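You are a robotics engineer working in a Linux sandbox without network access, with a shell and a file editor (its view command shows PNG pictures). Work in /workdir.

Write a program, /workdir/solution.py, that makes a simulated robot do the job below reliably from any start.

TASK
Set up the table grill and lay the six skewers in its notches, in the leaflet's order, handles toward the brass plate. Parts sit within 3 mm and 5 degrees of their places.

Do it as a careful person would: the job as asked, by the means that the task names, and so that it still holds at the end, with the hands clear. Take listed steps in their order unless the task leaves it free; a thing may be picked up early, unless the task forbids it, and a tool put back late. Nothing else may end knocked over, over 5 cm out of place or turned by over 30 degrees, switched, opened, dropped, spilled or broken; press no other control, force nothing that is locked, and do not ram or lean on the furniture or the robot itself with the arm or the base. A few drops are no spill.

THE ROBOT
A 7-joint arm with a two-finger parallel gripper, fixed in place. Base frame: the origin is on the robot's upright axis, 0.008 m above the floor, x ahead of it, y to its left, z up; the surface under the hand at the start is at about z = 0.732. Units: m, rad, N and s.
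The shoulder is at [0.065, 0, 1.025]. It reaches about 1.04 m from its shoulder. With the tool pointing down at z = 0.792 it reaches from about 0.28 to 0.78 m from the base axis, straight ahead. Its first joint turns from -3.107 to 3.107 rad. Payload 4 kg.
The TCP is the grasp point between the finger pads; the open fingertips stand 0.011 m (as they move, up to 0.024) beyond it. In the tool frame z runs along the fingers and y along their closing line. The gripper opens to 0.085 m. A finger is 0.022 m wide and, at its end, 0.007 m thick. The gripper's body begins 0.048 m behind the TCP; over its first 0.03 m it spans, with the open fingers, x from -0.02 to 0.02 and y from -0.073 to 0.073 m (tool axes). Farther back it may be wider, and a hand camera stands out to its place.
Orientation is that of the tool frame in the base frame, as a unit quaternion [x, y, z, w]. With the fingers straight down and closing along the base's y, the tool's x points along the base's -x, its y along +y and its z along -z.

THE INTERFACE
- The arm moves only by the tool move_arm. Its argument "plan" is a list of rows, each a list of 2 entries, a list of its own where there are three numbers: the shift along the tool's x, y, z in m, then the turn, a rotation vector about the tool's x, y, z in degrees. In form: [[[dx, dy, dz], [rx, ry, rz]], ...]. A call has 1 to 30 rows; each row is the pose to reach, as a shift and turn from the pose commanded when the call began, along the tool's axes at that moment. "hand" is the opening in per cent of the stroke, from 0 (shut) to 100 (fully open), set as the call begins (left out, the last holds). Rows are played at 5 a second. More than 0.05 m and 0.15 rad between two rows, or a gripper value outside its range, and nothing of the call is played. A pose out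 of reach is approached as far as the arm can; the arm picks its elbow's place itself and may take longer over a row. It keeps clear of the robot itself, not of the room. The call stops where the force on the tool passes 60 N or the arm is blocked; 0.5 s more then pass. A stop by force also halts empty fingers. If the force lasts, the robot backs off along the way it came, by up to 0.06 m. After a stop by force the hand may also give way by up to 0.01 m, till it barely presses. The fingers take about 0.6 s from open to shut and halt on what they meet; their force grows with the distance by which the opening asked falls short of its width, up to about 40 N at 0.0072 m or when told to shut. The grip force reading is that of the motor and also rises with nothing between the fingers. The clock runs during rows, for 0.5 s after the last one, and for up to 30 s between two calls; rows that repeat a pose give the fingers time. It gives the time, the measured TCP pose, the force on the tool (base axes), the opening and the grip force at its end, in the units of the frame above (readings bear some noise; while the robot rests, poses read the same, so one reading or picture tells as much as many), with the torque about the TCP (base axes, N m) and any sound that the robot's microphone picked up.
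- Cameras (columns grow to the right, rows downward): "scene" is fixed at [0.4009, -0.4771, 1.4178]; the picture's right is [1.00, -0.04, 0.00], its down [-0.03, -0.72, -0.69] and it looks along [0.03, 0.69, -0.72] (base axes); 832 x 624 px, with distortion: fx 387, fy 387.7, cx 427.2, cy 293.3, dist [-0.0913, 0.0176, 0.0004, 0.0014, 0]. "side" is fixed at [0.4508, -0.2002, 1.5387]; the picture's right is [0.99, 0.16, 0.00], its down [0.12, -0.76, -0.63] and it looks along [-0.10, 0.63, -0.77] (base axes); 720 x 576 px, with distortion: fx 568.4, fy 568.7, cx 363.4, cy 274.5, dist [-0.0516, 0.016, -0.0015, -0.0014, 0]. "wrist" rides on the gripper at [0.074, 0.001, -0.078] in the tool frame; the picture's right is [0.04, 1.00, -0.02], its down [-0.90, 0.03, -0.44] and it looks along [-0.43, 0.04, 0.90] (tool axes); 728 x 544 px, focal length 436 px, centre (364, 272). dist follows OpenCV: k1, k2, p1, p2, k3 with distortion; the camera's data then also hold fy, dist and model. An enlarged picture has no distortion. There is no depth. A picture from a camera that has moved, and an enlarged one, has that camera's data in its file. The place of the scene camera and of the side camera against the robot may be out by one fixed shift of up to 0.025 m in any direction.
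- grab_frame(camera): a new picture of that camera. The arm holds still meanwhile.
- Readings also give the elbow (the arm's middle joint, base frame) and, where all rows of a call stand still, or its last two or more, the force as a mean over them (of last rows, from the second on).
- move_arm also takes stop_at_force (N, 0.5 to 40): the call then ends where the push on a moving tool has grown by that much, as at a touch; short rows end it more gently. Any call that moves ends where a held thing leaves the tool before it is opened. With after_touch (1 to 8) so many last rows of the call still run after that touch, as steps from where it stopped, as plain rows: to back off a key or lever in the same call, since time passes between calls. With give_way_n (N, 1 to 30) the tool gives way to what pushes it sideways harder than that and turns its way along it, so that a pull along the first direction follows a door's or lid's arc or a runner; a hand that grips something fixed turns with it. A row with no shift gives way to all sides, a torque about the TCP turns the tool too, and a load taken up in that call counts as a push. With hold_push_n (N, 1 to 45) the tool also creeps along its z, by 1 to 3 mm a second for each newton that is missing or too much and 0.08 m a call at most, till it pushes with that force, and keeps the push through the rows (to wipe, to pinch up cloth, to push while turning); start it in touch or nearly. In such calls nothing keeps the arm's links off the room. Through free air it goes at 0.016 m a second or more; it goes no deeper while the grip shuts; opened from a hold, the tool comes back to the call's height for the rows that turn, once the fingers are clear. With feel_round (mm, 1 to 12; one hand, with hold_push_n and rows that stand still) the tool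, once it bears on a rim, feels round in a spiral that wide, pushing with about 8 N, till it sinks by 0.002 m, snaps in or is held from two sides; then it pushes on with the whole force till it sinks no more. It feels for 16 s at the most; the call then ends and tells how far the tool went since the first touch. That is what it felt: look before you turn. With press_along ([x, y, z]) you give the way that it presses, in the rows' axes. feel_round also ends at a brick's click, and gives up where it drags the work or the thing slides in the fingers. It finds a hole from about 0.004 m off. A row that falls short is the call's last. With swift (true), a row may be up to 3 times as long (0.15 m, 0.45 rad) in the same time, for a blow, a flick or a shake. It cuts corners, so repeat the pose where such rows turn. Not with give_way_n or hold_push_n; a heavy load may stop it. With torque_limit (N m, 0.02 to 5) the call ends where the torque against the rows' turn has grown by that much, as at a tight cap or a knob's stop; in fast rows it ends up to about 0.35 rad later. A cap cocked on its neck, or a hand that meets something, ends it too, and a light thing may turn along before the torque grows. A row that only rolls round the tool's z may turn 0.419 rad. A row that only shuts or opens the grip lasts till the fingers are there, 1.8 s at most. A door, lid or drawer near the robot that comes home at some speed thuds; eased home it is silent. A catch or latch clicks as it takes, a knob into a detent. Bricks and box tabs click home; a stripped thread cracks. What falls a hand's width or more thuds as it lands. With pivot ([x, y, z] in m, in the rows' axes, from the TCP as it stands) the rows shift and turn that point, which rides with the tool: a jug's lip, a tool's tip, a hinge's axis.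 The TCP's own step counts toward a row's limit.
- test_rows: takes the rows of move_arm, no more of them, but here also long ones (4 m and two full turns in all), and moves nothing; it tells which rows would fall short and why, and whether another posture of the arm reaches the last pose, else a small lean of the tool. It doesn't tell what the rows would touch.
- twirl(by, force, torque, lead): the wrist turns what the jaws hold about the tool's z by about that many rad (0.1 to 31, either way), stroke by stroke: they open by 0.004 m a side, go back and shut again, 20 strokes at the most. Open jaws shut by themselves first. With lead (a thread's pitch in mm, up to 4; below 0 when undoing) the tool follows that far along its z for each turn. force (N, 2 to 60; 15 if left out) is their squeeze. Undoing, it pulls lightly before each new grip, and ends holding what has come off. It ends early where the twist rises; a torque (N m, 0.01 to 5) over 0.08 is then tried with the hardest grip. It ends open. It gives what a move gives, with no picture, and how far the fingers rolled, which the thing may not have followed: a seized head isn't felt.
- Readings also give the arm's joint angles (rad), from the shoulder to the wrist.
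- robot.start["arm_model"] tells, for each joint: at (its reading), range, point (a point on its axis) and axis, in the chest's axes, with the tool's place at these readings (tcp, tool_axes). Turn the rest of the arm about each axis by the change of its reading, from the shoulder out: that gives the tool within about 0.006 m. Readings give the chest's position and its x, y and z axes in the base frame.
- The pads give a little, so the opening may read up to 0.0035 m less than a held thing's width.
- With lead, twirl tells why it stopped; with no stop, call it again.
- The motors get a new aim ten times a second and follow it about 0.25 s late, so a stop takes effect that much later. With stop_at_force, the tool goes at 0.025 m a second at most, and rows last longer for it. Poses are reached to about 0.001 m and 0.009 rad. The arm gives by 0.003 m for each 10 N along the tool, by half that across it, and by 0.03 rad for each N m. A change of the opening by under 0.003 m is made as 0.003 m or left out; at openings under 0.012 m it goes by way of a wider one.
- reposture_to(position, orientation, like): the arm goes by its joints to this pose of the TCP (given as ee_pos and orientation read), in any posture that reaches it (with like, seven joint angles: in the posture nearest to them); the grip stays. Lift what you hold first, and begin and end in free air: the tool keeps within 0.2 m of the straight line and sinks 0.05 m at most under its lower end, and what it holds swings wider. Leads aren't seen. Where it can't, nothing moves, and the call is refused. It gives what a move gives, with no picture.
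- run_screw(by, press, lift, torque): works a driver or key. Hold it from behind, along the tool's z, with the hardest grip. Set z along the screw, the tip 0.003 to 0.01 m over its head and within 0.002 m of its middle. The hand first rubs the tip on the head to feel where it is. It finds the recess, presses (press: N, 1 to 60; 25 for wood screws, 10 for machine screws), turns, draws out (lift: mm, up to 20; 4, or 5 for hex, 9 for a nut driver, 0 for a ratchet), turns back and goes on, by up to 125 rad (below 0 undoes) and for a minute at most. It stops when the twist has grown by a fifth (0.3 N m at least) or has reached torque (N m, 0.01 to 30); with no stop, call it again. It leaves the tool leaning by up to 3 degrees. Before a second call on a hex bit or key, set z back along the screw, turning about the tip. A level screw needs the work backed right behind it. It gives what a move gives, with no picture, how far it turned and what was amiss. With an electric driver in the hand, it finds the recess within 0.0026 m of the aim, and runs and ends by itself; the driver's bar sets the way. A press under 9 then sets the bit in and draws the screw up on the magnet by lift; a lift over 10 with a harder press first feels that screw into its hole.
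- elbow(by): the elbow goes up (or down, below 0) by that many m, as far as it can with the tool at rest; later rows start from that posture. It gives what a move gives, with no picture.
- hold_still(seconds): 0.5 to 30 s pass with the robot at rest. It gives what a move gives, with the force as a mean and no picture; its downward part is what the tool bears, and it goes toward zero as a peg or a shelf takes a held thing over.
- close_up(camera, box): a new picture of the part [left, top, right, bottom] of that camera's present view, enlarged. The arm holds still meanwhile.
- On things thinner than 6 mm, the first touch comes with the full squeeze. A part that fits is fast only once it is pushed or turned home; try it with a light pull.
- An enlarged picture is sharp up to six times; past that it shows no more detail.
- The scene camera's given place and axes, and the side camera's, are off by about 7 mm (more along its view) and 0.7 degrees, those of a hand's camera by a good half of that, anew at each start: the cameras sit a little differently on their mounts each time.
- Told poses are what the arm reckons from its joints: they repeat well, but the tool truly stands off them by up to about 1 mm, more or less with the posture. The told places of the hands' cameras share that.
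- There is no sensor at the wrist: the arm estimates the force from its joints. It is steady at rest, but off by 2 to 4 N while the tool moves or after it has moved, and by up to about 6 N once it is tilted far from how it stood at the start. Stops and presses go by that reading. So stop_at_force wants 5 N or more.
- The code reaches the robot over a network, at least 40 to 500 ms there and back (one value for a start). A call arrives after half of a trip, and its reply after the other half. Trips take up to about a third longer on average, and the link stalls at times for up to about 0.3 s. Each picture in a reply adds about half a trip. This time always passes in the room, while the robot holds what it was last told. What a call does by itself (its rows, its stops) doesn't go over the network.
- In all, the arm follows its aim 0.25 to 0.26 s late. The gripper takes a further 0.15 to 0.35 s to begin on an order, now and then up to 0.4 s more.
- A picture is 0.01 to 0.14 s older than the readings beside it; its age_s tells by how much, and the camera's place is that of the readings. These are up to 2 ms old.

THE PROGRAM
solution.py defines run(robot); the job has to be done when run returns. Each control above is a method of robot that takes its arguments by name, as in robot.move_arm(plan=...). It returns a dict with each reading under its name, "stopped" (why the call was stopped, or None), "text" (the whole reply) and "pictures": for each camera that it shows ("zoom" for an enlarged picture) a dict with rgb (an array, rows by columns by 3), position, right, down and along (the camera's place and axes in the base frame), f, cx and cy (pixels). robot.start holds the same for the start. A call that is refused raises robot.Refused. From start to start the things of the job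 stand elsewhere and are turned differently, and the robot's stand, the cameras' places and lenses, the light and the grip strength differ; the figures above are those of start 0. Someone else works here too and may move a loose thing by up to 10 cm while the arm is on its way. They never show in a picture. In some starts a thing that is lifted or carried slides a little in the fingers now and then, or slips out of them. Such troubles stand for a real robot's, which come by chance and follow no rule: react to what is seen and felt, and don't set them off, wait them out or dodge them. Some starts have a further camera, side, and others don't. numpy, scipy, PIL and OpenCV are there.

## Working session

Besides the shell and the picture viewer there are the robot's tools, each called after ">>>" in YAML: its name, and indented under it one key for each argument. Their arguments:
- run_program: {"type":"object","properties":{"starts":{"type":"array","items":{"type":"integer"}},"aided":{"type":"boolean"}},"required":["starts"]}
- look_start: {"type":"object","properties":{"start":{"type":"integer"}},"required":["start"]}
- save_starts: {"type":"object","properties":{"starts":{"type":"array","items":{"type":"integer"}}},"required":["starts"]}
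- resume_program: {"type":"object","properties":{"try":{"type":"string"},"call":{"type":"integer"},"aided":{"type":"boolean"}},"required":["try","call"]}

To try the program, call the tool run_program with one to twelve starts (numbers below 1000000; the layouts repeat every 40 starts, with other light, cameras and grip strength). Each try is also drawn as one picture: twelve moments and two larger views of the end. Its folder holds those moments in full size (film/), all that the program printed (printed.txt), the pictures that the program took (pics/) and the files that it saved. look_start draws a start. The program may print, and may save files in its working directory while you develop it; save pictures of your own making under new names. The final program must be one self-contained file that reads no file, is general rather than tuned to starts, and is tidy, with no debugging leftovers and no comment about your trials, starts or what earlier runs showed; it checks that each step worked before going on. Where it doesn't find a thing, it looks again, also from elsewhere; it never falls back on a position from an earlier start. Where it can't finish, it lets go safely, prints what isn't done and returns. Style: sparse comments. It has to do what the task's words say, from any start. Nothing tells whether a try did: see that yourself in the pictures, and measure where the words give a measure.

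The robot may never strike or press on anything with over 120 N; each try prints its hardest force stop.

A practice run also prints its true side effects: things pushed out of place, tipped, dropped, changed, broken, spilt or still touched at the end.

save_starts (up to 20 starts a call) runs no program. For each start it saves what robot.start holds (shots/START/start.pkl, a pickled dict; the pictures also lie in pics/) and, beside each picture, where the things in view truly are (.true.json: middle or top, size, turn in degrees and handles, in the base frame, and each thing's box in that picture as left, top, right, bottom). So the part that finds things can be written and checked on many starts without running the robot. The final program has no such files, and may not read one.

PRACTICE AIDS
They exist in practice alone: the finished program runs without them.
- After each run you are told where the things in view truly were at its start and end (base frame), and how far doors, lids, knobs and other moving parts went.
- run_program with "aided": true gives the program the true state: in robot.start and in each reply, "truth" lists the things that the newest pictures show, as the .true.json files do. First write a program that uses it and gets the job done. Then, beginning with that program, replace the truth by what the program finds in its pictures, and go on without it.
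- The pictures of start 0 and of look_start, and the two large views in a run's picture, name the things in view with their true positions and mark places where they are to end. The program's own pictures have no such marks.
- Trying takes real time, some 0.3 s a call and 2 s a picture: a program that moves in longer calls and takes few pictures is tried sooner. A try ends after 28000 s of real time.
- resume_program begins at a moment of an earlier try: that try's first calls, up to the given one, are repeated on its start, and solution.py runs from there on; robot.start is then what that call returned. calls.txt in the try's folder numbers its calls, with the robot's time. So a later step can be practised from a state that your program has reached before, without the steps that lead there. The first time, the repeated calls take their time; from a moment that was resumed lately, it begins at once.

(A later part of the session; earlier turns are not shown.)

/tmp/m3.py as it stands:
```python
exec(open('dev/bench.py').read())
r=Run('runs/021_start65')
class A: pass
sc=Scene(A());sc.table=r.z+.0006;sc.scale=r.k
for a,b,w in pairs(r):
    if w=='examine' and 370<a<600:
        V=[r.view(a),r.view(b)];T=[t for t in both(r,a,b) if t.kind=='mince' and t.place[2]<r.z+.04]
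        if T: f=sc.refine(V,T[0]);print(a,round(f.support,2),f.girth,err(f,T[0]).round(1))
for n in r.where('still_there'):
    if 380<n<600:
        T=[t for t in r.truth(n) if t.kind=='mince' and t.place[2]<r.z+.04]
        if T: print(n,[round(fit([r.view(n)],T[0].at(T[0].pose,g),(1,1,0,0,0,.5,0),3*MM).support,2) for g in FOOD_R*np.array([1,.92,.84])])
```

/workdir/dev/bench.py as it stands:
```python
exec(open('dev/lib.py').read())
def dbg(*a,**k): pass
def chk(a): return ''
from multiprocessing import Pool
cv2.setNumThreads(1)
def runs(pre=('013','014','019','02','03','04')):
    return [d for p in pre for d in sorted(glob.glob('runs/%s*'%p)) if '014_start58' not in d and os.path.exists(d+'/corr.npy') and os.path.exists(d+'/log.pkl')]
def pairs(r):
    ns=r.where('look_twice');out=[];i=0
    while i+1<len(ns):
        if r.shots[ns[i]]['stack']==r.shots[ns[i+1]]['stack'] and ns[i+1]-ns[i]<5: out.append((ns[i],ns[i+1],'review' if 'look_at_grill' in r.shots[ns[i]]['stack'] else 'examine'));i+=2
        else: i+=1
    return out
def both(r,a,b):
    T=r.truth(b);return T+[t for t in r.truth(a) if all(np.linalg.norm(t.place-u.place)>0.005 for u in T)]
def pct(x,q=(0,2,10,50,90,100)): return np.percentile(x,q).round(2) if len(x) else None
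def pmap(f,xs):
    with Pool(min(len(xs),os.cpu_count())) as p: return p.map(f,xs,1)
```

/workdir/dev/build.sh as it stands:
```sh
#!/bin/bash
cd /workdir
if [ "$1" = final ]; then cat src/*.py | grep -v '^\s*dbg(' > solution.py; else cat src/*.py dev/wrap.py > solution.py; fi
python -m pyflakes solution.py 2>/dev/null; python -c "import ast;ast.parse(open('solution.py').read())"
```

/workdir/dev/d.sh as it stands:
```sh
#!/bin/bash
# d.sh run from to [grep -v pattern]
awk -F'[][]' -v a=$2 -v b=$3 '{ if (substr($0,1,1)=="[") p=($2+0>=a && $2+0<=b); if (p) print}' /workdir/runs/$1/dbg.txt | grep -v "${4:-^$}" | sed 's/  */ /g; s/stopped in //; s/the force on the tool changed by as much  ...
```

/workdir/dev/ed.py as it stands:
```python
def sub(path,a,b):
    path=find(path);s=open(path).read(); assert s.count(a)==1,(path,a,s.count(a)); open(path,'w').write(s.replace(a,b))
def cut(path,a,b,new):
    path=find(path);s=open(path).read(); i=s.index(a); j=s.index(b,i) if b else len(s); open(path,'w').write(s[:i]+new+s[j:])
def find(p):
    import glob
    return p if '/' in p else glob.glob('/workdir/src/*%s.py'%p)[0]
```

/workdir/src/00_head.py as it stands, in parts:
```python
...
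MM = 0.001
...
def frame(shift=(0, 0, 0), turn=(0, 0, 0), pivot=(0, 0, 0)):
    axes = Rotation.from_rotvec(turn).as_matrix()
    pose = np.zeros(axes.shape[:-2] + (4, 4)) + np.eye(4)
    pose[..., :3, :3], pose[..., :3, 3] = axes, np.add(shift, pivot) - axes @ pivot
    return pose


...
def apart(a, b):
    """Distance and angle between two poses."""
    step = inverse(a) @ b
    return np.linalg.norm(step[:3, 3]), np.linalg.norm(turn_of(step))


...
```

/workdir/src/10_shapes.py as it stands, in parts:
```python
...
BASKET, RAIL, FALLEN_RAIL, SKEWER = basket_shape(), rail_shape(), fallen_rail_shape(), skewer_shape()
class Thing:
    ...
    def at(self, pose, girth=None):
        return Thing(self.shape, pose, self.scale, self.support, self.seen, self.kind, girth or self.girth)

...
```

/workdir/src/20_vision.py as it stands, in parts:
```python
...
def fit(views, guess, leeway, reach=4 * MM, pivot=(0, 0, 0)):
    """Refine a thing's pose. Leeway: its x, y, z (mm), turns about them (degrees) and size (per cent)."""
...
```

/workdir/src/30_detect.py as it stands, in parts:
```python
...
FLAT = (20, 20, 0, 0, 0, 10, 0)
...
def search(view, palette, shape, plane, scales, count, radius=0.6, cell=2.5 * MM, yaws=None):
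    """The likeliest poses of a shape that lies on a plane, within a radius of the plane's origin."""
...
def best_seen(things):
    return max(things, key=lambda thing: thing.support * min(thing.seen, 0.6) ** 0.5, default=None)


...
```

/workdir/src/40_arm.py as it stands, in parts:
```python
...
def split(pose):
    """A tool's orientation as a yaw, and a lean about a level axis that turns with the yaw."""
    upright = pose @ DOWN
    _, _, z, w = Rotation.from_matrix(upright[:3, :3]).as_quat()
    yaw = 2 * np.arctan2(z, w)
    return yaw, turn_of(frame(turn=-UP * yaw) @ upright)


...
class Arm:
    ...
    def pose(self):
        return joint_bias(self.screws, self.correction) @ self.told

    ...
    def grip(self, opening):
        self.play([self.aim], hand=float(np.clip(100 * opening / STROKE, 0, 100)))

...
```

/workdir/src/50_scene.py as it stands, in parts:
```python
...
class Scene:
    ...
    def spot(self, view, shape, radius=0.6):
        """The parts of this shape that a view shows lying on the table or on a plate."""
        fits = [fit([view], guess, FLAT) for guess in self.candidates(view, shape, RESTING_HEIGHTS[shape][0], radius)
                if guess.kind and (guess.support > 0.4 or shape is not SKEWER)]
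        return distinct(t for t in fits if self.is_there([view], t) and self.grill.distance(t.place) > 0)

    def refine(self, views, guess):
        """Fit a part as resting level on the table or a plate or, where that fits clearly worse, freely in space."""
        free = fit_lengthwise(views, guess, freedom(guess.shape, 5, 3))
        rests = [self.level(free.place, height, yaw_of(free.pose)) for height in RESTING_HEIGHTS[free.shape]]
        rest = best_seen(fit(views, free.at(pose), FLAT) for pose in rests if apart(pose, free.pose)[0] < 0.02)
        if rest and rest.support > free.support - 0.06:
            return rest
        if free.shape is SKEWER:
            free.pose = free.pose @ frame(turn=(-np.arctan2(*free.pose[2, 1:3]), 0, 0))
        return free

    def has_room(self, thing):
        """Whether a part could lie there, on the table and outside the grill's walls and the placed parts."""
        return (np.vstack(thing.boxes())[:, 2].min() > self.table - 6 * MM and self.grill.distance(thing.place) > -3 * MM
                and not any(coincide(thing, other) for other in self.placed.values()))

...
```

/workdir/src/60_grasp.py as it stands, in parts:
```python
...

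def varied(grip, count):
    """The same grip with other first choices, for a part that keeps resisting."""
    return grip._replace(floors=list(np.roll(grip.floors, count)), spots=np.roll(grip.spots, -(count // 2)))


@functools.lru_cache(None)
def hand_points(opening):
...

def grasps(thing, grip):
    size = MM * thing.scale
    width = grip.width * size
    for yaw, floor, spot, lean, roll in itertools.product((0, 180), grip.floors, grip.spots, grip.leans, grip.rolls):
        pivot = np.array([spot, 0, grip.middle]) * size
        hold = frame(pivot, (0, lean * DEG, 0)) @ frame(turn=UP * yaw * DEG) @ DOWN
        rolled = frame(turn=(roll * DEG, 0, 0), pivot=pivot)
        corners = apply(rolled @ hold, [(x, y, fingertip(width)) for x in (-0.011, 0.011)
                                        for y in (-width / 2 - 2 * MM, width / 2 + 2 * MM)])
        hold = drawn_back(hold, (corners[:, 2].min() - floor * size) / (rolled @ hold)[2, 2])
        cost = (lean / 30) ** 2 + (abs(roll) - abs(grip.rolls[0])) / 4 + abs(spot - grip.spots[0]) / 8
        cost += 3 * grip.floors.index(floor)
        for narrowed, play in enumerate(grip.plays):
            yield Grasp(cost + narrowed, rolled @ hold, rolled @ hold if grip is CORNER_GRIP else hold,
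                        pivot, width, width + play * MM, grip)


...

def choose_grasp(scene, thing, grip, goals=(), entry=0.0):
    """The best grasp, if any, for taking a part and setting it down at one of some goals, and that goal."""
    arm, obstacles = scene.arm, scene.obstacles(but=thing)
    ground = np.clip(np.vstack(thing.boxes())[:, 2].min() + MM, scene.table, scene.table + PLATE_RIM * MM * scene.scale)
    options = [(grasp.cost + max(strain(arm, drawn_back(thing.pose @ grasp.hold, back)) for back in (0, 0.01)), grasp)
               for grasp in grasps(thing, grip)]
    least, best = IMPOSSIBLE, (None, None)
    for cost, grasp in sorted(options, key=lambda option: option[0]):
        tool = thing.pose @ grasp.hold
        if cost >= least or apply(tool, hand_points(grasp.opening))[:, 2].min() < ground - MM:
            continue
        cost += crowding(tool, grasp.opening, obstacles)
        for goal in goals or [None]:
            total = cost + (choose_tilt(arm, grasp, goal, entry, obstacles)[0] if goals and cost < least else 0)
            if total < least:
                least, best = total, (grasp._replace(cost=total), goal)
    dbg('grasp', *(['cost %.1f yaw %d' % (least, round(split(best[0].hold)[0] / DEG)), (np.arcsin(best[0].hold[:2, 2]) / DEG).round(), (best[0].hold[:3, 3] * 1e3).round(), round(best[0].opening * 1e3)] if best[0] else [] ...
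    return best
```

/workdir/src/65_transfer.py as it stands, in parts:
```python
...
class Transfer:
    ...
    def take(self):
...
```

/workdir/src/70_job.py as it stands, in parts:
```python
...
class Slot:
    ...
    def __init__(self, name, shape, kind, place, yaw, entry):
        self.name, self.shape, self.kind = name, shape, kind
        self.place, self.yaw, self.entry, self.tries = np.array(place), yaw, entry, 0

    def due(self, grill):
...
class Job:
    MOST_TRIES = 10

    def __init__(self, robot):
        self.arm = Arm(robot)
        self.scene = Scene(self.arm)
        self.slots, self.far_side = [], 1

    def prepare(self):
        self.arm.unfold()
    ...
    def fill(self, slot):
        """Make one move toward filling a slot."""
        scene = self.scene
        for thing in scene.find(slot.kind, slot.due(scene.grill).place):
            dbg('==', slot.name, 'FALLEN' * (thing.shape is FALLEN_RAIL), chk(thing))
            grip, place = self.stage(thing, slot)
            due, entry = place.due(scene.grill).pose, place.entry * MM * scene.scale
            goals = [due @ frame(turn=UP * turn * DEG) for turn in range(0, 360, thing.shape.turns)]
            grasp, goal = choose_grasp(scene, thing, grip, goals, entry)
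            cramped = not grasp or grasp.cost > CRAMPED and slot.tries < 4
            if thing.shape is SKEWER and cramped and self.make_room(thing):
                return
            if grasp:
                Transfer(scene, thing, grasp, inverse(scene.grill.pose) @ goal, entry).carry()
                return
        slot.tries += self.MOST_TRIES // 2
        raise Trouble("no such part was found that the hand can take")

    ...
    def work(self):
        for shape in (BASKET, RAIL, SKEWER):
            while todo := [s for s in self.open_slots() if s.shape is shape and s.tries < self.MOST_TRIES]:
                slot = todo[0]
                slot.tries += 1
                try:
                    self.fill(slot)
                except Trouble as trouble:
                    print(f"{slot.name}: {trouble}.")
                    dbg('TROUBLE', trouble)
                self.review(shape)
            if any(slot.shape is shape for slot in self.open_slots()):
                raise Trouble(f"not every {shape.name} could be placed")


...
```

```bash
cd /workdir && grep -H "== skewer" runs/0{19,20,21}*/dbg.txt | python3 -c "
import sys,re
n=0
for l in sys.stdin:
    e=[float(x) for x in re.search(r'err\[([^\]]*)',l).group(1).split()];n+=1
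    if (abs(e[2])>2.5 or abs(e[0])>2.5 or abs(e[1])>1.8 or abs(e[3])>1.2) and 'start60' not in l: print(l.strip()[5:])
print(n)"
```

```text
019_start51/dbg.txt:[188] == skewer 2 (chicken)  chicken s0.79 v1.00 err[ 5.9 23.2  0.2 -2. ] WRONG KIND
019_start51/dbg.txt:[203] == skewer 2 (chicken)  chicken s0.78 v1.00 err[ 6.1 22.   0.2 -2.7] WRONG KIND
019_start51/dbg.txt:[221] == skewer 2 (chicken)  chicken s0.77 v1.00 err[  6.5  27.2   0.2 -13. ] WRONG KIND
019_start51/dbg.txt:[237] == skewer 2 (chicken)  chicken s0.80 v1.00 err[  6.3  29.2   0.2 -12.9] WRONG KIND
020_start50/dbg.txt:[280] == skewer 1 (mince)  mince s0.73 v1.00 err[ 0.7 -2.3  0.9 -0.3]
020_start50/dbg.txt:[341] == skewer 3 (pepper)  pepper s0.72 v1.00 err[ 1.1 -2.2  0.9 -1.1]
020_start53/dbg.txt:[186] == skewer 3 (pepper)  pepper s0.62 v1.00 err[ 0.  -2.6 -4.9 -1.6]
020_start61/dbg.txt:[246] == skewer 4 (mince)  mince s0.68 v1.00 err[-15.7 -25.   -0.1 -75.4] tilt88
020_start61/dbg.txt:[260] == skewer 4 (mince)  mince s0.76 v1.00 err[-17.1 -24.6  -1.2 -71.6] tilt88
020_start61/dbg.txt:[285] == skewer 5 (chicken)  chicken s0.66 v1.00 err[ 0.1 12.7  0.9 17.6]
021_start65/dbg.txt:[345] == skewer 3 (pepper)  pepper s0.72 v1.00 err[ 0.3 -0.9 -0.2 -1.4]
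021_start65/dbg.txt:[410] == skewer 4 (mince)  mince s0.72 v1.00 err[-11.1  22.7 -25.9  -1.8] tilt8
021_start65/dbg.txt:[429] == skewer 4 (mince)  mince s0.78 v0.84 err[ 0.7  2.7 -0.2 -0.4]
021_start65/dbg.txt:[451] == skewer 4 (mince)  mince s0.58 v1.00 err[-2.3 -0.9 -4.3 -0.3]
021_start65/dbg.txt:[471] == skewer 4 (mince)  mince s0.59 v1.00 err[-2.4 -0.3 -4.3 -0. ]
021_start65/dbg.txt:[502] == skewer 4 (mince)  mince s0.67 v1.00 err[ -8.4  26.5 -31.   -9.2] tilt8
021_start65/dbg.txt:[521] == skewer 4 (mince)  mince s0.58 v1.00 err[-13.2   5.8 -30.5   8.6] tilt8
021_start65/dbg.txt:[546] == skewer 4 (mince)  mince s0.60 v1.00 err[-1.4 -0.7 -4.3  0.2]
021_start65/dbg.txt:[566] == skewer 4 (mince)  mince s0.58 v1.00 err[-1.4 -0.8 -4.3  0. ]
021_start65/dbg.txt:[596] == skewer 4 (mince)  mince s0.61 v1.00 err[ -8.3  32.4 -37.4  -7.9] tilt8
201
```

```bash
cd /workdir && cat > /tmp/e3.py <<'E'
exec(open('dev/ed.py').read())
cut('grasp','def varied(','@functools.lru_cache','')
sub('grasp','''def grasps(thing, grip):
    size = MM * thing.scale
    width = grip.width * size
''','''def grasps(thing, grip, variant):
    """All ways to apply a grip. Each variant prefers another floor and spot."""
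    size = MM * thing.scale
    width = grip.width * size
    best_floor, best_spot = np.take(grip.floors, variant, mode="wrap"), np.take(grip.spots, variant // 2, mode="wrap")
''')
sub('grasp','''abs(spot - grip.spots[0]) / 8
        cost += 3 * grip.floors.index(floor)
''','''abs(spot - best_spot) / 8
        cost += 3 * (floor != best_floor)
''')
sub('grasp','def choose_grasp(scene, thing, grip, goals=(), entry=0.0):','def choose_grasp(scene, thing, grip, goals=(), entry=0.0, variant=0):')
sub('grasp','in grasps(thing, grip)]','in grasps(thing, grip, variant)]')
sub('job','choose_grasp(scene, thing, grip, goals, entry)','choose_grasp(scene, thing, grip, goals, entry, max(slot.mishaps - 2, 0))')
sub('job','''        self.place, self.yaw, self.entry, self.tries = np.array(place), yaw, entry, 0
''','''        self.place, self.yaw, self.entry = np.array(place), yaw, entry
        self.tries = self.mishaps = 0
''')
sub('job','''                    print(f"{slot.name}: {trouble}.")
''','''                    print(f"{slot.name}: {trouble}.")
                    slot.mishaps += 1
''')
sub('job','MOST_TRIES = 10','MOST_TRIES = 14')
cut('scene','''        rest = best_seen(fit(views, free.at(pose)''','''    def has_room''','''        options = [fit(views, free.at(pose), FLAT) for pose in rests if apart(pose, free.pose)[0] < 0.02] + [free]
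        if free.shape is SKEWER:
            free.pose = free.pose @ frame(turn=(-np.arctan2(*free.pose[2, 1:3]), 0, 0))
        return next(option for option in options if option.support > max(t.support for t in options) - 0.06)

''')
E
python3 /tmp/e3.py; python3 /tmp/m3.py | head -11; dev/build.sh; cp -r src old/src_024
```

```text
377 0.77 10.5 [-0.9 -0.4 -0.3  0.1]
407 0.68 8.82 [-0.6 -0.8 -0.3 -0.7]
426 0.7 9.66 [-0.5 -0.7 -0.3 -0.6]
448 0.6 8.82 [-1.1 -0.6 -0.3 -0.6]
468 0.65 8.82 [-2.5 -2.2 -4.4 -1. ]
499 0.66 8.82 [ 0.1 -1.1 -0.3 -0.5]
518 0.88 9.66 [ 8.   0.1 -0.3 -2.1]
537 0.69 10.5 [ 2.7 -1.4 -0.3  0. ]
543 0.61 8.82 [-0.3 -1.  -0.3 -0.2]
563 0.6 8.82 [-0.4 -1.2 -0.3  0.1]
593 0.68 8.82 [-0.5 -1.  -0.3 -0.9]
```

>>> run_program:
  starts: [60,65,75,76,77,78,79,41,44,46,48,57]
  aided: true

```text
start 60: the program ran to its end; ended at 583 s after 421 calls; force stops 0; side effects: none; picture: runs/024_start60/film.png
truly, at the start (base frame, m): table grill middle [0.5, 0.403, 0.789], turned 132.0 degrees; charcoal basket middle [0.202, 0.511, 0.772], turned -163.0 degrees; charcoal basket middle [0.54, 0.082, 0.772], turned -33.0 degrees; notched rail middle [0.343, 0.304, 0.76], turned -44.0 degrees; notched rail middle [0.443, 0.274, 0.76], turned -52.0 degrees; mince skewer middle [0.668, 0.174, 0.762], turned -30.0 degrees; chicken skewer middle [0.34, 0.629, 0.762], turned 111.0 degrees; pepper skewer middle [0.341, 0.672, 0.762], turned 111.0 degrees; mince skewer middle [0.702, 0.153, 0.762], turned 140.0 degrees; chicken skewer middle [0.637, 0.213, 0.762], turned 145.0 degrees; pepper skewer middle [0.393, 0.594, 0.762], turned -51.0 degrees
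truly, at the end (base frame, m): table grill middle [0.5, 0.403, 0.789], turned 132.0 degrees; charcoal basket middle [0.459, 0.449, 0.796], turned 132.0 degrees; charcoal basket middle [0.54, 0.358, 0.796], turned -48.0 degrees; notched rail middle [0.46, 0.367, 0.83], turned -48.0 degrees; notched rail middle [0.539, 0.438, 0.83], turned 132.0 degrees; mince skewer middle [0.579, 0.35, 0.834], turned 132.0 degrees; chicken skewer middle [0.481, 0.459, 0.834], turned 132.0 degrees; pepper skewer middle [0.457, 0.488, 0.834], turned 132.0 degrees; mince skewer middle [0.506, 0.433, 0.834], turned 132.0 degrees; chicken skewer middle [0.554, 0.377, 0.834], turned 132.0 degrees; pepper skewer middle [0.53, 0.405, 0.834], turned 132.0 degrees; grill leaflet middle [0.713, 0.552, 0.881], turned -49.0 degrees; oblong plate middle [0.684, 0.186, 0.751], turned -40.0 degrees; oblong plate middle [0.357, 0.636, 0.751], turned -66.0 degrees
The grill is set up and the six skewers lie in its notches.
real 550 s, cpu 48 s, 421 calls

start 65: the program ran to its end; ended at 782 s after 520 calls; force stops 0; side effects: none; picture: runs/024_start65/film.png
truly, at the start (base frame, m): table grill middle [0.397, 0.486, 0.789], turned -37.0 degrees; charcoal basket middle [0.006, 0.508, 0.771], turned -42.0 degrees; charcoal basket middle [0.49, 0.105, 0.771], turned 131.0 degrees; notched rail middle [0.292, 0.231, 0.76], turned -52.0 degrees; notched rail middle [0.266, 0.401, 0.76], turned 166.0 degrees; mince skewer middle [0.518, 0.316, 0.762], turned -45.0 degrees; chicken skewer middle [0.565, 0.275, 0.762], turned 130.0 degrees; pepper skewer middle [0.187, 0.617, 0.762], turned 148.0 degrees; mince skewer middle [0.122, 0.624, 0.762], turned 148.0 degrees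; chicken skewer middle [0.212, 0.575, 0.762], turned 146.0 degrees; pepper skewer middle [0.614, 0.268, 0.762], turned 129.0 degrees; oblong plate middle [0.575, 0.287, 0.751], turned -45.0 degrees
truly, at the end (base frame, m): table grill middle [0.397, 0.486, 0.789], turned -37.0 degrees; charcoal basket middle [0.348, 0.524, 0.796], turned -37.0 degrees; charcoal basket middle [0.447, 0.448, 0.796], turned 143.0 degrees; notched rail middle [0.365, 0.443, 0.831], turned 143.0 degrees; notched rail middle [0.431, 0.529, 0.831], turned -37.0 degrees; mince skewer middle [0.398, 0.455, 0.836], turned -37.0 degrees; chicken skewer middle [0.429, 0.433, 0.836], turned -37.0 degrees; pepper skewer middle [0.368, 0.479, 0.836], turned -37.0 degrees; mince skewer middle [0.307, 0.525, 0.836], turned -37.0 degrees; chicken skewer middle [0.337, 0.502, 0.836], turned -37.0 degrees; pepper skewer middle [0.46, 0.41, 0.836], turned -37.0 degrees; oblong plate middle [0.174, 0.609, 0.751], turned -34.0 degrees; grill leaflet middle [0.592, 0.623, 0.88], turned -39.0 degrees; oblong plate middle [0.575, 0.287, 0.751], turned -45.0 degrees
rail 2: it slipped out of the fingers.
The grill is set up and the six skewers lie in its notches.
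real 716 s, cpu 72 s, 520 calls

start 75: the program ran to its end; ended at 592 s after 430 calls; force stops 0; side effects: none; picture: runs/024_start75/film.png
truly, at the start (base frame, m): table grill middle [0.326, 0.618, 0.778], turned -36.0 degrees; charcoal basket middle [0.006, 0.543, 0.76], turned -26.0 degrees; charcoal basket middle [0.392, 0.358, 0.76], turned 147.0 degrees; notched rail middle [0.157, 0.388, 0.749], turned 152.0 degrees; notched rail middle [0.248, 0.511, 0.749], turned -32.0 degrees; mince skewer middle [0.54, 0.489, 0.75], turned -26.0 degrees; chicken skewer middle [0.056, 0.754, 0.75], turned -27.0 degrees; pepper skewer middle [0.095, 0.745, 0.75], turned 148.0 degrees; mince skewer middle [0.573, 0.465, 0.75], turned -32.0 degrees; chicken skewer middle [0.492, 0.491, 0.75], turned 154.0 degrees; pepper skewer middle [0.119, 0.7, 0.75], turned 156.0 degrees; triangle pastry middle [0.673, 0.178, 0.749], turned -24.0 degrees; round biscuit middle [0.715, 0.235, 0.751], turned -36.0 degrees; long blue dish middle [0.715, 0.235, 0.741], turned -36.0 degrees; oblong plate middle [0.539, 0.482, 0.739], turned -23.0 degrees; crescent pastry middle [0.761, 0.298, 0.752], turned -51.0 degrees
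truly, at the end (base frame, m): table grill middle [0.326, 0.618, 0.778], turned -36.0 degrees; charcoal basket middle [0.276, 0.656, 0.785], turned -37.0 degrees; charcoal basket middle [0.377, 0.581, 0.785], turned 144.0 degrees; notched rail middle [0.295, 0.574, 0.82], turned 144.0 degrees; notched rail middle [0.358, 0.661, 0.82], turned 144.0 degrees; mince skewer middle [0.235, 0.654, 0.824], turned -36.0 degrees; chicken skewer middle [0.266, 0.632, 0.824], turned -36.0 degrees; pepper skewer middle [0.387, 0.542, 0.824], turned -36.0 degrees; mince skewer middle [0.327, 0.587, 0.824], turned -36.0 degrees; chicken skewer middle [0.358, 0.564, 0.824], turned -36.0 degrees; pepper skewer middle [0.297, 0.61, 0.824], turned -36.0 degrees; oblong plate middle [0.095, 0.746, 0.739], turned -39.0 degrees; grill leaflet middle [0.454, 0.843, 0.869], turned -31.0 degrees
The grill is set up and the six skewers lie in its notches.
real 560 s, cpu 55 s, 430 calls

start 76: the program ran to its end; ended at 617 s after 419 calls; force stops 0; side effects: none; picture: runs/024_start76/film.png
truly, at the start (base frame, m): table grill middle [0.553, 0.336, 0.791], turned -57.0 degrees; charcoal basket middle [0.422, 0.178, 0.773], turned -62.0 degrees; charcoal basket middle [0.523, -0.095, 0.773], turned -54.0 degrees; notched rail middle [0.241, 0.319, 0.762], turned 122.0 degrees; notched rail middle [0.324, 0.127, 0.762], turned 125.0 degrees; mince skewer middle [0.626, 0.087, 0.763], turned -67.0 degrees; chicken skewer middle [0.366, 0.475, 0.763], turned 123.0 degrees; pepper skewer middle [0.691, 0.036, 0.763], turned -56.0 degrees; mince skewer middle [0.327, 0.551, 0.763], turned -49.0 degrees; chicken skewer middle [0.654, 0.057, 0.763], turned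 122.0 degrees; pepper skewer middle [0.336, 0.516, 0.763], turned -56.0 degrees
truly, at the end (base frame, m): table grill middle [0.553, 0.336, 0.791], turned -57.0 degrees; charcoal basket middle [0.519, 0.389, 0.798], turned -57.0 degrees; charcoal basket middle [0.587, 0.284, 0.798], turned -57.0 degrees; notched rail middle [0.598, 0.366, 0.833], turned 123.0 degrees; notched rail middle [0.507, 0.307, 0.833], turned -57.0 degrees; mince skewer middle [0.542, 0.308, 0.837], turned -57.0 degrees; chicken skewer middle [0.5, 0.371, 0.837], turned -57.0 degrees; pepper skewer middle [0.584, 0.243, 0.837], turned -57.0 degrees; mince skewer middle [0.479, 0.403, 0.837], turned -57.0 degrees; chicken skewer middle [0.562, 0.275, 0.837], turned -57.0 degrees; pepper skewer middle [0.522, 0.339, 0.837], turned -57.0 degrees; grill leaflet middle [0.731, 0.413, 0.882], turned -54.0 degrees; oblong plate middle [0.35, 0.512, 0.752], turned -52.0 degrees
truly, parts that move: white pastry box inner wall turns from 90 (shut) to 0 (open) degrees: 0 at the start, 0 to 0 on the way, 0 at the end
The grill is set up and the six skewers lie in its notches.
real 594 s, cpu 50 s, 419 calls

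start 77: the program ran to its end; ended at 1162 s after 682 calls; force stops 0; side effects: none; picture: runs/024_start77/film.png
truly, at the start (base frame, m): table grill middle [0.435, 0.396, 0.777], turned -27.0 degrees; charcoal basket middle [0.091, 0.39, 0.758], turned 47.0 degrees; charcoal basket middle [0.475, 0.074, 0.758], turned -53.0 degrees; notched rail middle [0.278, 0.232, 0.746], turned 140.0 degrees; notched rail middle [0.352, 0.279, 0.746], turned -22.0 degrees; mince skewer middle [0.654, 0.188, 0.747], turned -36.0 degrees; chicken skewer middle [0.68, 0.165, 0.747], turned 141.0 degrees; pepper skewer middle [0.202, 0.558, 0.747], turned -22.0 degrees; mince skewer middle [0.148, 0.593, 0.747], turned 151.0 degrees; chicken skewer middle [0.62, 0.209, 0.747], turned 137.0 degrees; pepper skewer middle [0.241, 0.541, 0.747], turned 156.0 degrees; triangle pastry middle [0.737, -0.09, 0.747], turned -16.0 degrees; round biscuit middle [0.771, -0.03, 0.747], turned -28.0 degrees; long blue dish middle [0.771, -0.03, 0.737], turned -28.0 degrees; oblong plate middle [0.653, 0.188, 0.736], turned -39.0 degrees; crescent pastry middle [0.808, 0.038, 0.748], turned -43.0 degrees
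truly, at the end (base frame, m): table grill middle [0.435, 0.397, 0.777], turned -27.0 degrees; charcoal basket middle [0.376, 0.427, 0.784], turned -27.0 degrees; charcoal basket middle [0.495, 0.367, 0.784], turned -27.0 degrees; notched rail middle [0.409, 0.346, 0.821], turned 153.0 degrees; notched rail middle [0.46, 0.448, 0.821], turned -27.0 degrees; mince skewer middle [0.44, 0.364, 0.826], turned -27.0 degrees; chicken skewer middle [0.477, 0.347, 0.826], turned -27.0 degrees; pepper skewer middle [0.513, 0.328, 0.826], turned -27.0 degrees; mince skewer middle [0.332, 0.418, 0.826], turned -27.0 degrees; chicken skewer middle [0.37, 0.401, 0.826], turned -27.0 degrees; pepper skewer middle [0.404, 0.382, 0.826], turned -27.0 degrees; grill leaflet middle [0.62, 0.553, 0.866], turned -39.0 degrees; oblong plate middle [0.206, 0.569, 0.736], turned -28.0 degrees
skewer 4 (mince): it slipped out of the fingers.
skewer 4 (mince): it slipped out of the fingers.
skewer 4 (mince): it is no longer where it was seen.
skewer 4 (mince): the fingers met something.
skewer 4 (mince): it slipped out of the fingers.
The grill is set up and the six skewers lie in its notches.
real 1038 s, cpu 176 s, 682 calls

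start 78: the program ran to its end; ended at 658 s after 419 calls; force stops 0; side effects: none; picture: runs/024_start78/film.png
truly, at the start (base frame, m): table grill middle [0.566, 0.378, 0.773], turned 136.0 degrees; charcoal basket middle [0.28, 0.459, 0.756], turned 131.0 degrees; charcoal basket middle [0.565, 0.035, 0.756], turned -42.0 degrees; notched rail middle [0.393, 0.228, 0.744], turned -55.0 degrees; notched rail middle [0.48, 0.288, 0.744], turned -60.0 degrees; mince skewer middle [0.453, 0.54, 0.746], turned -54.0 degrees; chicken skewer middle [0.78, 0.068, 0.746], turned 107.0 degrees; pepper skewer middle [0.742, 0.172, 0.746], turned -67.0 degrees; mince skewer middle [0.445, 0.579, 0.746], turned -57.0 degrees; chicken skewer middle [0.43, 0.626, 0.746], turned -63.0 degrees; pepper skewer middle [0.742, 0.102, 0.746], turned 110.0 degrees
truly, at the end (base frame, m): table grill middle [0.566, 0.378, 0.773], turned 136.0 degrees; charcoal basket middle [0.523, 0.42, 0.78], turned 136.0 degrees; charcoal basket middle [0.61, 0.335, 0.78], turned -44.0 degrees; notched rail middle [0.529, 0.34, 0.814], turned -44.0 degrees; notched rail middle [0.603, 0.416, 0.814], turned 136.0 degrees; mince skewer middle [0.651, 0.331, 0.818], turned 136.0 degrees; chicken skewer middle [0.624, 0.357, 0.818], turned 136.0 degrees; pepper skewer middle [0.596, 0.382, 0.818], turned 136.0 degrees; mince skewer middle [0.57, 0.408, 0.818], turned 136.0 degrees; chicken skewer middle [0.543, 0.434, 0.818], turned 136.0 degrees; pepper skewer middle [0.516, 0.459, 0.818], turned 136.0 degrees; grill leaflet middle [0.816, 0.478, 0.865], turned -61.0 degrees; oblong plate middle [0.445, 0.578, 0.735], turned -55.0 degrees; oblong plate middle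 [0.761, 0.12, 0.735], turned -59.0 degrees
truly, parts that move: white pastry box inner wall turns from 90 (shut) to 0 (open) degrees: 0 at the start, 0 to 0 on the way, 0 at the end
The grill is set up and the six skewers lie in its notches.
real 592 s, cpu 45 s, 419 calls

start 79: the program ran to its end; ended at 647 s after 412 calls; force stops 0; side effects: none; picture: runs/024_start79/film.png
truly, at the start (base frame, m): table grill middle [0.426, 0.485, 0.789], turned -22.0 degrees; charcoal basket middle [0.095, 0.474, 0.771], turned -137.0 degrees; charcoal basket middle [0.479, 0.233, 0.771], turned -36.0 degrees; notched rail middle [0.254, 0.354, 0.76], turned -23.0 degrees; notched rail middle [0.385, 0.372, 0.76], turned -16.0 degrees; mince skewer middle [0.202, 0.617, 0.762], turned -29.0 degrees; chicken skewer middle [0.751, 0.358, 0.762], turned 164.0 degrees; pepper skewer middle [0.161, 0.65, 0.762], turned 151.0 degrees; mince skewer middle [0.7, 0.361, 0.762], turned 156.0 degrees; chicken skewer middle [0.645, 0.357, 0.762], turned 174.0 degrees; pepper skewer middle [0.26, 0.588, 0.762], turned 151.0 degrees
truly, at the end (base frame, m): table grill middle [0.426, 0.485, 0.789], turned -22.0 degrees; charcoal basket middle [0.37, 0.508, 0.796], turned 158.0 degrees; charcoal basket middle [0.484, 0.462, 0.796], turned -22.0 degrees; notched rail middle [0.406, 0.435, 0.83], turned -22.0 degrees; notched rail middle [0.446, 0.534, 0.83], turned -22.0 degrees; mince skewer middle [0.331, 0.498, 0.834], turned -22.0 degrees; chicken skewer middle [0.468, 0.441, 0.834], turned -22.0 degrees; pepper skewer middle [0.503, 0.426, 0.834], turned -22.0 degrees; mince skewer middle [0.434, 0.454, 0.834], turned -22.0 degrees;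 chicken skewer middle [0.365, 0.482, 0.834], turned -22.0 degrees; pepper skewer middle [0.399, 0.469, 0.834], turned -22.0 degrees; oblong plate middle [0.209, 0.631, 0.751], turned -32.0 degrees; grill leaflet middle [0.548, 0.738, 0.881], turned -29.0 degrees
The grill is set up and the six skewers lie in its notches.
real 589 s, cpu 45 s, 412 calls

start 41: the program ran to its end; ended at 725 s after 423 calls; force stops 0; side effects: none; picture: runs/024_start41/film.png
truly, at the start (base frame, m): table grill middle [0.551, 0.39, 0.784], turned -62.0 degrees; charcoal basket middle [0.203, 0.512, 0.767], turned 120.0 degrees; charcoal basket middle [0.56, 0.059, 0.767], turned -47.0 degrees; notched rail middle [0.324, 0.352, 0.755], turned 140.0 degrees; notched rail middle [0.471, 0.307, 0.755], turned -65.0 degrees; mince skewer middle [0.382, 0.65, 0.757], turned 125.0 degrees; chicken skewer middle [0.449, 0.563, 0.757], turned 109.0 degrees; pepper skewer middle [0.801, 0.097, 0.757], turned 111.0 degrees; mince skewer middle [0.387, 0.579, 0.757], turned 110.0 degrees; chicken skewer middle [0.733, 0.21, 0.757], turned -66.0 degrees; pepper skewer middle [0.732, 0.145, 0.757], turned 104.0 degrees
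truly, at the end (base frame, m): table grill middle [0.551, 0.39, 0.784], turned -62.0 degrees; charcoal basket middle [0.522, 0.443, 0.791], turned 118.0 degrees; charcoal basket middle [0.58, 0.335, 0.791], turned -62.0 degrees; notched rail middle [0.504, 0.365, 0.826], turned 118.0 degrees; notched rail middle [0.599, 0.416, 0.826], turned -62.0 degrees; mince skewer middle [0.539, 0.363, 0.83], turned -62.0 degrees; chicken skewer middle [0.504, 0.429, 0.83], turned -62.0 degrees; pepper skewer middle [0.574, 0.296, 0.83], turned -62.0 degrees; mince skewer middle [0.486, 0.462, 0.83], turned -62.0 degrees; chicken skewer middle [0.557, 0.33, 0.83], turned -62.0 degrees; pepper skewer middle [0.521, 0.396, 0.83], turned -62.0 degrees; oblong plate middle [0.402, 0.601, 0.746], turned -55.0 degrees; grill leaflet middle [0.732, 0.593, 0.876], turned -53.0 degrees
The grill is set up and the six skewers lie in its notches.
real 680 s, cpu 97 s, 423 calls

start 44: the program ran to its end; ended at 596 s after 412 calls; force stops 0; side effects: none; picture: runs/024_start44/film.png
truly, at the start (base frame, m): table grill middle [0.413, 0.387, 0.782], turned -34.0 degrees; charcoal basket middle [0.106, 0.421, 0.765], turned -14.0 degrees; charcoal basket middle [0.502, 0.061, 0.765], turned -46.0 degrees; notched rail middle [0.23, 0.288, 0.754], turned -28.0 degrees; notched rail middle [0.34, 0.275, 0.754], turned -49.0 degrees; mince skewer middle [0.265, 0.534, 0.756], turned 116.0 degrees; chicken skewer middle [0.249, 0.595, 0.756], turned 140.0 degrees; pepper skewer middle [0.55, 0.263, 0.756], turned -54.0 degrees; mince skewer middle [0.627, 0.198, 0.756], turned 136.0 degrees; chicken skewer middle [0.188, 0.614, 0.756], turned -59.0 degrees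; pepper skewer middle [0.604, 0.253, 0.756], turned 139.0 degrees; oblong plate middle [0.249, 0.586, 0.745], turned -47.0 degrees
truly, at the end (base frame, m): table grill middle [0.413, 0.387, 0.782], turned -34.0 degrees; charcoal basket middle [0.363, 0.421, 0.789], turned -34.0 degrees; charcoal basket middle [0.464, 0.353, 0.789], turned -34.0 degrees; notched rail middle [0.383, 0.343, 0.823], turned -34.0 degrees; notched rail middle [0.442, 0.43, 0.823], turned 146.0 degrees; mince skewer middle [0.322, 0.419, 0.828], turned -35.0 degrees; chicken skewer middle [0.353, 0.398, 0.828], turned -34.0 degrees; pepper skewer middle [0.384, 0.377, 0.828], turned -34.0 degrees; mince skewer middle [0.414, 0.356, 0.828], turned -34.0 degrees; chicken skewer middle [0.446, 0.336, 0.828], turned -34.0 degrees; pepper skewer middle [0.476, 0.315, 0.828], turned -34.0 degrees; oblong plate middle [0.249, 0.586, 0.745], turned -47.0 degrees; grill leaflet middle [0.602, 0.612, 0.875], turned -41.0 degrees; oblong plate middle [0.602, 0.232, 0.745], turned -41.0 degrees
truly, parts that move: white pastry box inner wall turns from 90 (shut) to 0 (open) degrees: 0 at the start, 0 to 0 on the way, 0 at the end
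The grill is set up and the six skewers lie in its notches.
real 560 s, cpu 49 s, 411 calls

start 46: the program ran to its end; ended at 625 s after 427 calls; force stops 0; side effects: none; picture: runs/024_start46/film.png
truly, at the start (base frame, m): table grill middle [0.646, 0.078, 0.784], turned 83.0 degrees; charcoal basket middle [0.433, 0.337, 0.766], turned -82.0 degrees; charcoal basket middle [0.449, -0.232, 0.766], turned 116.0 degrees; notched rail middle [0.482, 0.127, 0.755], turned -93.0 degrees; notched rail middle [0.415, 0.06, 0.755], turned -82.0 degrees; mince skewer middle [0.632, 0.326, 0.757], turned -66.0 degrees; chicken skewer middle [0.643, -0.275, 0.757], turned -100.0 degrees; pepper skewer middle [0.622, 0.407, 0.757], turned 100.0 degrees; mince skewer middle [0.661, -0.224, 0.757], turned -91.0 degrees; chicken skewer middle [0.686, -0.188, 0.757], turned -89.0 degrees; pepper skewer middle [0.636, 0.375, 0.757], turned -80.0 degrees; oblong plate middle [0.631, 0.359, 0.746], turned -80.0 degrees
truly, at the end (base frame, m): table grill middle [0.646, 0.078, 0.784], turned 83.0 degrees; charcoal basket middle [0.653, 0.141, 0.791], turned -97.0 degrees; charcoal basket middle [0.638, 0.017, 0.791], turned 83.0 degrees; notched rail middle [0.699, 0.072, 0.826], turned -97.0 degrees; notched rail middle [0.592, 0.085, 0.826], turned -97.0 degrees; mince skewer middle [0.672, 0.094, 0.83], turned 83.0 degrees; chicken skewer middle [0.675, 0.132, 0.83], turned 83.0 degrees; pepper skewer middle [0.682, 0.169, 0.83], turned 83.0 degrees; mince skewer middle [0.659, -0.019, 0.83], turned 83.0 degrees; chicken skewer middle [0.664, 0.019, 0.83], turned 83.0 degrees; pepper skewer middle [0.669, 0.057, 0.83], turned 83.0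 degrees; grill leaflet middle [0.913, 0.163, 0.875], turned -85.0 degrees; oblong plate middle [0.668, -0.227, 0.746], turned -100.0 degrees
The grill is set up and the six skewers lie in its notches.
real 586 s, cpu 52 s, 427 calls

start 48: the program ran to its end; ended at 1162 s after 681 calls; force stops 0; side effects: none; picture: runs/024_start48/film.png
truly, at the start (base frame, m): table grill middle [0.569, -0.035, 0.786], turned -61.0 degrees; charcoal basket middle [0.335, 0.147, 0.768], turned -78.0 degrees; charcoal basket middle [0.419, -0.354, 0.768], turned -91.0 degrees; notched rail middle [0.337, -0.082, 0.757], turned 88.0 degrees; notched rail middle [0.407, -0.036, 0.757], turned -96.0 degrees; mince skewer middle [0.481, 0.263, 0.759], turned -82.0 degrees; chicken skewer middle [0.6, -0.314, 0.759], turned -83.0 degrees; pepper skewer middle [0.568, -0.257, 0.759], turned 102.0 degrees; mince skewer middle [0.489, 0.324, 0.759], turned 95.0 degrees; chicken skewer middle [0.522, 0.207, 0.759], turned 82.0 degrees; pepper skewer middle [0.594, -0.353, 0.759], turned 93.0 degrees; oblong plate middle [0.6, -0.294, 0.748], turned -71.0 degrees; round biscuit middle [0.513, -0.54, 0.759], turned -65.0 degrees; triangle pastry middle [0.45, -0.568, 0.758], turned -53.0 degrees; long blue dish middle [0.513, -0.54, 0.749], turned -65.0 degrees; crescent pastry middle [0.583, -0.509, 0.76], turned -80.0 degrees
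truly, at the end (base frame, m): table grill middle [0.569, -0.035, 0.786], turned -61.0 degrees; charcoal basket middle [0.539, 0.019, 0.793], turned -62.0 degrees; charcoal basket middle [0.599, -0.09, 0.793], turned -61.0 degrees; notched rail middle [0.522, -0.061, 0.828], turned 119.0 degrees; notched rail middle [0.616, -0.01, 0.828], turned -61.0 degrees; mince skewer middle [0.503, 0.036, 0.832], turned -61.0 degrees; chicken skewer middle [0.574, -0.097, 0.832], turned -62.0 degrees; pepper skewer middle [0.537, -0.031, 0.832], turned -61.0 degrees; mince skewer middle [0.556, -0.064, 0.832], turned -61.0 degrees; chicken skewer middle [0.521, 0.003, 0.832], turned -61.0 degrees; pepper skewer middle [0.592, -0.13, 0.832], turned -61.0 degrees; grill leaflet middle [0.803, 0.005, 0.878], turned -86.0 degrees; oblong plate middle [0.6, -0.294, 0.748], turned -71.0 degrees; oblong plate middle [0.507, 0.269, 0.748], turned -86.0 degrees
skewer 3 (pepper): it is no longer where it was seen.
skewer 3 (pepper): it slipped out of the fingers.
skewer 4 (mince): the fingers closed on nothing.
skewer 4 (mince): the fingers closed on nothing.
The grill is set up and the six skewers lie in its notches.
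real 911 s, cpu 99 s, 681 calls

start 57: the program ran to its end; ended at 633 s after 411 calls; force stops 0; side effects: none; picture: runs/024_start57/film.png
truly, at the start (base frame, m): table grill middle [0.625, 0.379, 0.784], turned -56.0 degrees; charcoal basket middle [0.316, 0.437, 0.766], turned 132.0 degrees; charcoal basket middle [0.608, 0.008, 0.766], turned -57.0 degrees; notched rail middle [0.445, 0.186, 0.755], turned 123.0 degrees; notched rail middle [0.519, 0.298, 0.755], turned 140.0 degrees; mince skewer middle [0.51, 0.542, 0.757], turned -31.0 degrees; chicken skewer middle [0.441, 0.612, 0.757], turned -32.0 degrees; pepper skewer middle [0.496, 0.596, 0.757], turned 141.0 degrees; mince skewer middle [0.81, 0.075, 0.757], turned 129.0 degrees; chicken skewer middle [0.765, 0.09, 0.757], turned -47.0 degrees; pepper skewer middle [0.743, 0.125, 0.757], turned -49.0 degrees; oblong plate middle [0.768, 0.096, 0.746], turned -50.0 degrees
truly, at the end (base frame, m): table grill middle [0.625, 0.379, 0.784], turned -56.0 degrees; charcoal basket middle [0.591, 0.43, 0.791], turned 124.0 degrees; charcoal basket middle [0.66, 0.327, 0.791], turned -56.0 degrees; notched rail middle [0.581, 0.349, 0.826], turned -56.0 degrees; notched rail middle [0.67, 0.409, 0.826], turned 124.0 degrees; mince skewer middle [0.552, 0.444, 0.83], turned -56.0 degrees; chicken skewer middle [0.574, 0.413, 0.83], turned -56.0 degrees; pepper skewer middle [0.595, 0.381, 0.83], turned -56.0 degrees; mince skewer middle [0.615, 0.349, 0.83], turned -56.0 degrees; chicken skewer middle [0.637, 0.318, 0.83], turned -56.0 degrees; pepper skewer middle [0.658, 0.286, 0.83], turned -56.0 degrees; oblong plate middle [0.488, 0.587, 0.746], turned -46.0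 degrees; grill leaflet middle [0.86, 0.464, 0.875], turned -55.0 degrees
The grill is set up and the six skewers lie in its notches.
real 574 s, cpu 52 s, 411 calls
```

```bash
cd /workdir && python3 dev/sum.py 024 | cut -c1-220
```

```text
024_start41 OK   1.5 0.8 1.1 0.3 +0.8 +1.0 +0.4 +0.6 +0.9 -0.2 | 423 calls 725s
     [285] SLID 0.62 0.8
024_start44 OK   0.4 0.8 0.7 0.8 -0.9 -0.9 -1.0 -1.6 -0.2 -0.9 | 411 calls 596s
     [0] REFUSED reposture_to it found no way there;  [129] SLID 0.87 0.89
024_start46 OK   0.9 1.6 0.9 0.5 -0.5 -0.9 -1.3 +0.2 +1.8 -0.7 | 427 calls 625s
     [291] SLID 0.67 0.82
024_start48 OK   0.6 1.2 0.7 0.5 +0.1 +0.0 -2.3 -1.4 -1.5 -1.5 | 681 calls 1162s
     [265] it is no longer where it was seen [304] it slipped [335] SLID 0.6 0.71 [450] the fingers closed on nothing [557] the fingers closed on nothing [623] SLID 0.74 0.88
024_start57 OK   1.0 0.7 0.4 0.7 -0.2 +0.8 +0.4 -0.9 +0.1 -0.3 | 411 calls 633s
024_start60 OK   0.8 0.8 1.2 0.5 +0.0 +0.7 -0.1 -0.8 +0.5 -1.0 | 421 calls 583s
024_start65 OK   0.7 0.7 1.2 1.0 +0.4 +0.4 +1.0 +0.2 +1.7 +2.3 | 520 calls 782s
     [85] SLID 0.7 0.92 [161] it slipped [174] == rail 2 FALLEN rail s0.94 v1.00 err[ 0.7 [210] == rail 2 FALLEN rail s0.92 v1.00 err[ 1.3
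024_start75 OK   1.3 1.0 0.5 1.1 -0.7 -0.1 +0.5 -0.2 -0.4 -1.0 | 430 calls 592s
     [291] SLID 0.57 0.69 [328] SLID 0.66 0.85
024_start76 OK   0.7 0.8 0.9 0.9 -1.4 -1.1 -0.1 1.8 -1.3 -0.2 | 419 calls 617s
     [240] SLID 0.71 0.81 [354] SLID 0.7 0.82 [400] SLID 0.72 0.83
024_start77 OK   1.0 1.3 1.2 1.0 -1.8 +0.1 -1.7 -1.6 -0.2 -1.0 | 682 calls 1162s
     [283] SLID 0.71 0.83 [326] it slipped [364] it slipped [383] it is no longer where it was seen [401] STOP approach [403] the fingers met something [438] SLID 0.53 0.87 [453] NOT IN PLACE skewer 1 (mince) [453] NOT I
024_start78 OK   0.7 0.8 0.5 0.5 -2.1 -1.8 -0.2 -0.6 -0.4 +0.6 | 419 calls 658s
     [53] SLID 0.74 0.76 [129] SLID 0.87 0.9 [133] SLID 0.86 0.9 [362] SLID 0.69 0.85 [400] SLID 0.75 0.87
024_start79 OK   0.9 1.2 0.7 1.0 +0.3 -1.8 -1.1 -2.0 -1.3 -2.1 | 412 calls 647s
     [239] SLID 0.74 0.84
```

```bash
cd /workdir; dev/d.sh 024_start48 355 640 review | cut -c1-150 | awk '!/pinch/ || NR%3==0'
```

```text
[356] examine mince s0.55 v1.00 err[ 0.2 -4.1 -1.4 -2.3]
[356] seek
 mince s0.75 v1.00 err[ 0.3 0.5 -1.4 0.2]
 mince s0.74 v1.00 err[ 0.3 0.2 -1.4 0.1]
 mince s0.74 v1.00 err[ 0.3 0.2 -1.4 0.1]
 mince s0.74 v1.00 err[ 0.3 0.2 -1.4 0.1]
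 mince s0.55 v1.00 err[-1.9 -3.2 23.1 -1.9]
 mince s0.72 v1.00 err[ 0.3 1. -1.4 0.5]
[356] == skewer 4 (mince) mince s0.55 v1.00 err[-1.9 -3.2 23.1 -1.9]
[356] grasp cost 5.2 yaw 0 [-18. 0.] [-5. 0. 19.] 24
[361] still there mince s0.51 v1.00 err[-0.8 -3.4 23.4 -1.6]
[364] still there mince s0.48 v1.00 err[-1.5 -3. 23.2 -1.6]
[381] pinch 1.5 0.0189 0.06666666666666667
[399] pinch 2.3999999999999995 0.0177 0.10000000000000002
[417] pinch 3.2999999999999994 0.0167 0.03333333333333333
[435] pinch 4.199999999999999 0.0155 0.06666666666666667
[450] TROUBLE the fingers closed on nothing
[457] grill grill s0.93 v1.00 err[ 0.1 -0.3 -1.3 -0.4]
[463] examine mince s0.57 v1.00 err[-1.6 -3.4 23.1 -1.9]
[463] seek
 mince s0.73 v1.00 err[ 0.4 0.1 -1.4 0.1]
 mince s0.73 v1.00 err[ 0.4 0.1 -1.4 0.1]
 mince s0.73 v1.00 err[ 0.4 0.1 -1.4 0.1]
 mince s0.73 v1.00 err[ 0.4 0.1 -1.4 0.1]
 mince s0.58 v1.00 err[-1.7 -3.3 24.4 -1.8]
[463] == skewer 4 (mince) mince s0.58 v1.00 err[-1.7 -3.3 24.4 -1.8]
[463] grasp cost 4.5 yaw 0 [-12. 0.] [-7. 0. 19.] 24
[468] still there mince s0.53 v1.00 err[-1.5 -3. 24.5 -1.6]
[471] still there mince s0.48 v0.90 err[-1.2 -2.9 24.5 -1.6]
[488] pinch 1.5 0.0183 0.06666666666666667
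[506] pinch 2.3999999999999995 0.0177 0.06666666666666667
[524] pinch 3.2999999999999994 0.0164 0.10000000000000002
[542] pinch 4.199999999999999 0.0155 0.16666666666666666
[557] TROUBLE the fingers closed on nothing
[564] grill grill s0.92 v1.00 err[ 0.2 -0.1 -1.3 -0.4]
[570] examine mince s0.56 v1.00 err[-8.1 -3.4 24.6 -2.3]
[570] seek
 mince s0.73 v1.00 err[ 0.4 0.1 -1.4 -0. ]
 mince s0.73 v1.00 err[ 0.4 0.1 -1.4 -0. ]
 mince s0.73 v1.00 err[ 0.4 0.1 -1.4 -0. ]
 mince s0.73 v1.00 err[ 0.4 0.1 -1.4 -0. ]
[570] == skewer 4 (mince) mince s0.73 v1.00 err[ 0.4 0.1 -1.4 -0. ]
[570] grasp cost 3.7 yaw 180 [0. 0.] [-11. 0. 17.] 28
[574] still there mince s0.71 v1.00 err[ 0.5 0.3 -1.4 0.2]
[577] still there mince s0.64 v0.96 err[ 1.2 -0. -1.4 0. ]
[582] pinch 0.9 0.0195 0.9333333333333332
[582] width 0.0195 0.3 [-0.2 -0.3 1.1]
[586] in hand [ 0.1 0.4 -0.6] [-0. 0.4 -0.1] mince s0.82 v0.68 err[ 0.8 0.1 -2.2 -0.6] tilt1 0.9
[586] check grill grill s0.90 v0.84 err[-0.1 -0.1 -1.3 -0.4]
[590] in hand [ 0.4 -0. -0.4] [-0. 0.5 0.2] mince s0.73 v0.77 err[ 0.8 0.4 -2.3 -0.4] tilt1 0.7
[592] down [[-0.1, -0.0, -0.5], [-0.2, -0.0, -0.4]] slant 1
[592] gap -0.4
[601] grill grill s0.91 v1.00 err[ 0.1 -0.2 -1.3 -0.4]
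[607] examine chicken s0.77 v1.00 err[-0.3 0.6 -1.4 0.1]
[607] == skewer 5 (chicken) chicken s0.77 v1.00 err[-0.3 0.6 -1.4 0.1]
[607] grasp cost 3.5 yaw 0 [0. 0.] [-11. 0. 17.] 28
[611] still there chicken s0.67 v1.00 err[-0.9 0.4 -1.4 0.1]
[614] still there chicken s0.63 v0.64 err[-1. 0.6 -1.4 0.1]
[619] width 0.0192 2.2 [0. 0.5 0.5]
[623] SLID 0.74 0.88
[623] in hand [ 0.5 -0.2 3.6] [-0. -3. 0.1] chicken s0.88 v0.46 err[ 0.6 -0.4 2.9 0.6] 2.7
[623] check grill grill s0.88 v0.89 err[ 0.4 -0.6 -1.3 -0.4]
[627] in hand [-0. 0.2 -0.1] [-0. 0.1 0.1] chicken s0.80 v0.46 err[0.8 0.6 1. 0.6] tilt3 2.8
[629] down [[0.4, 0.2, 0.9], [0.3, 0.2, 1.0]] slant 3
[629] gap 1.0
[638] grill grill s0.92 v1.00 err[ 0.2 -0. -1.3 -0.4]
```

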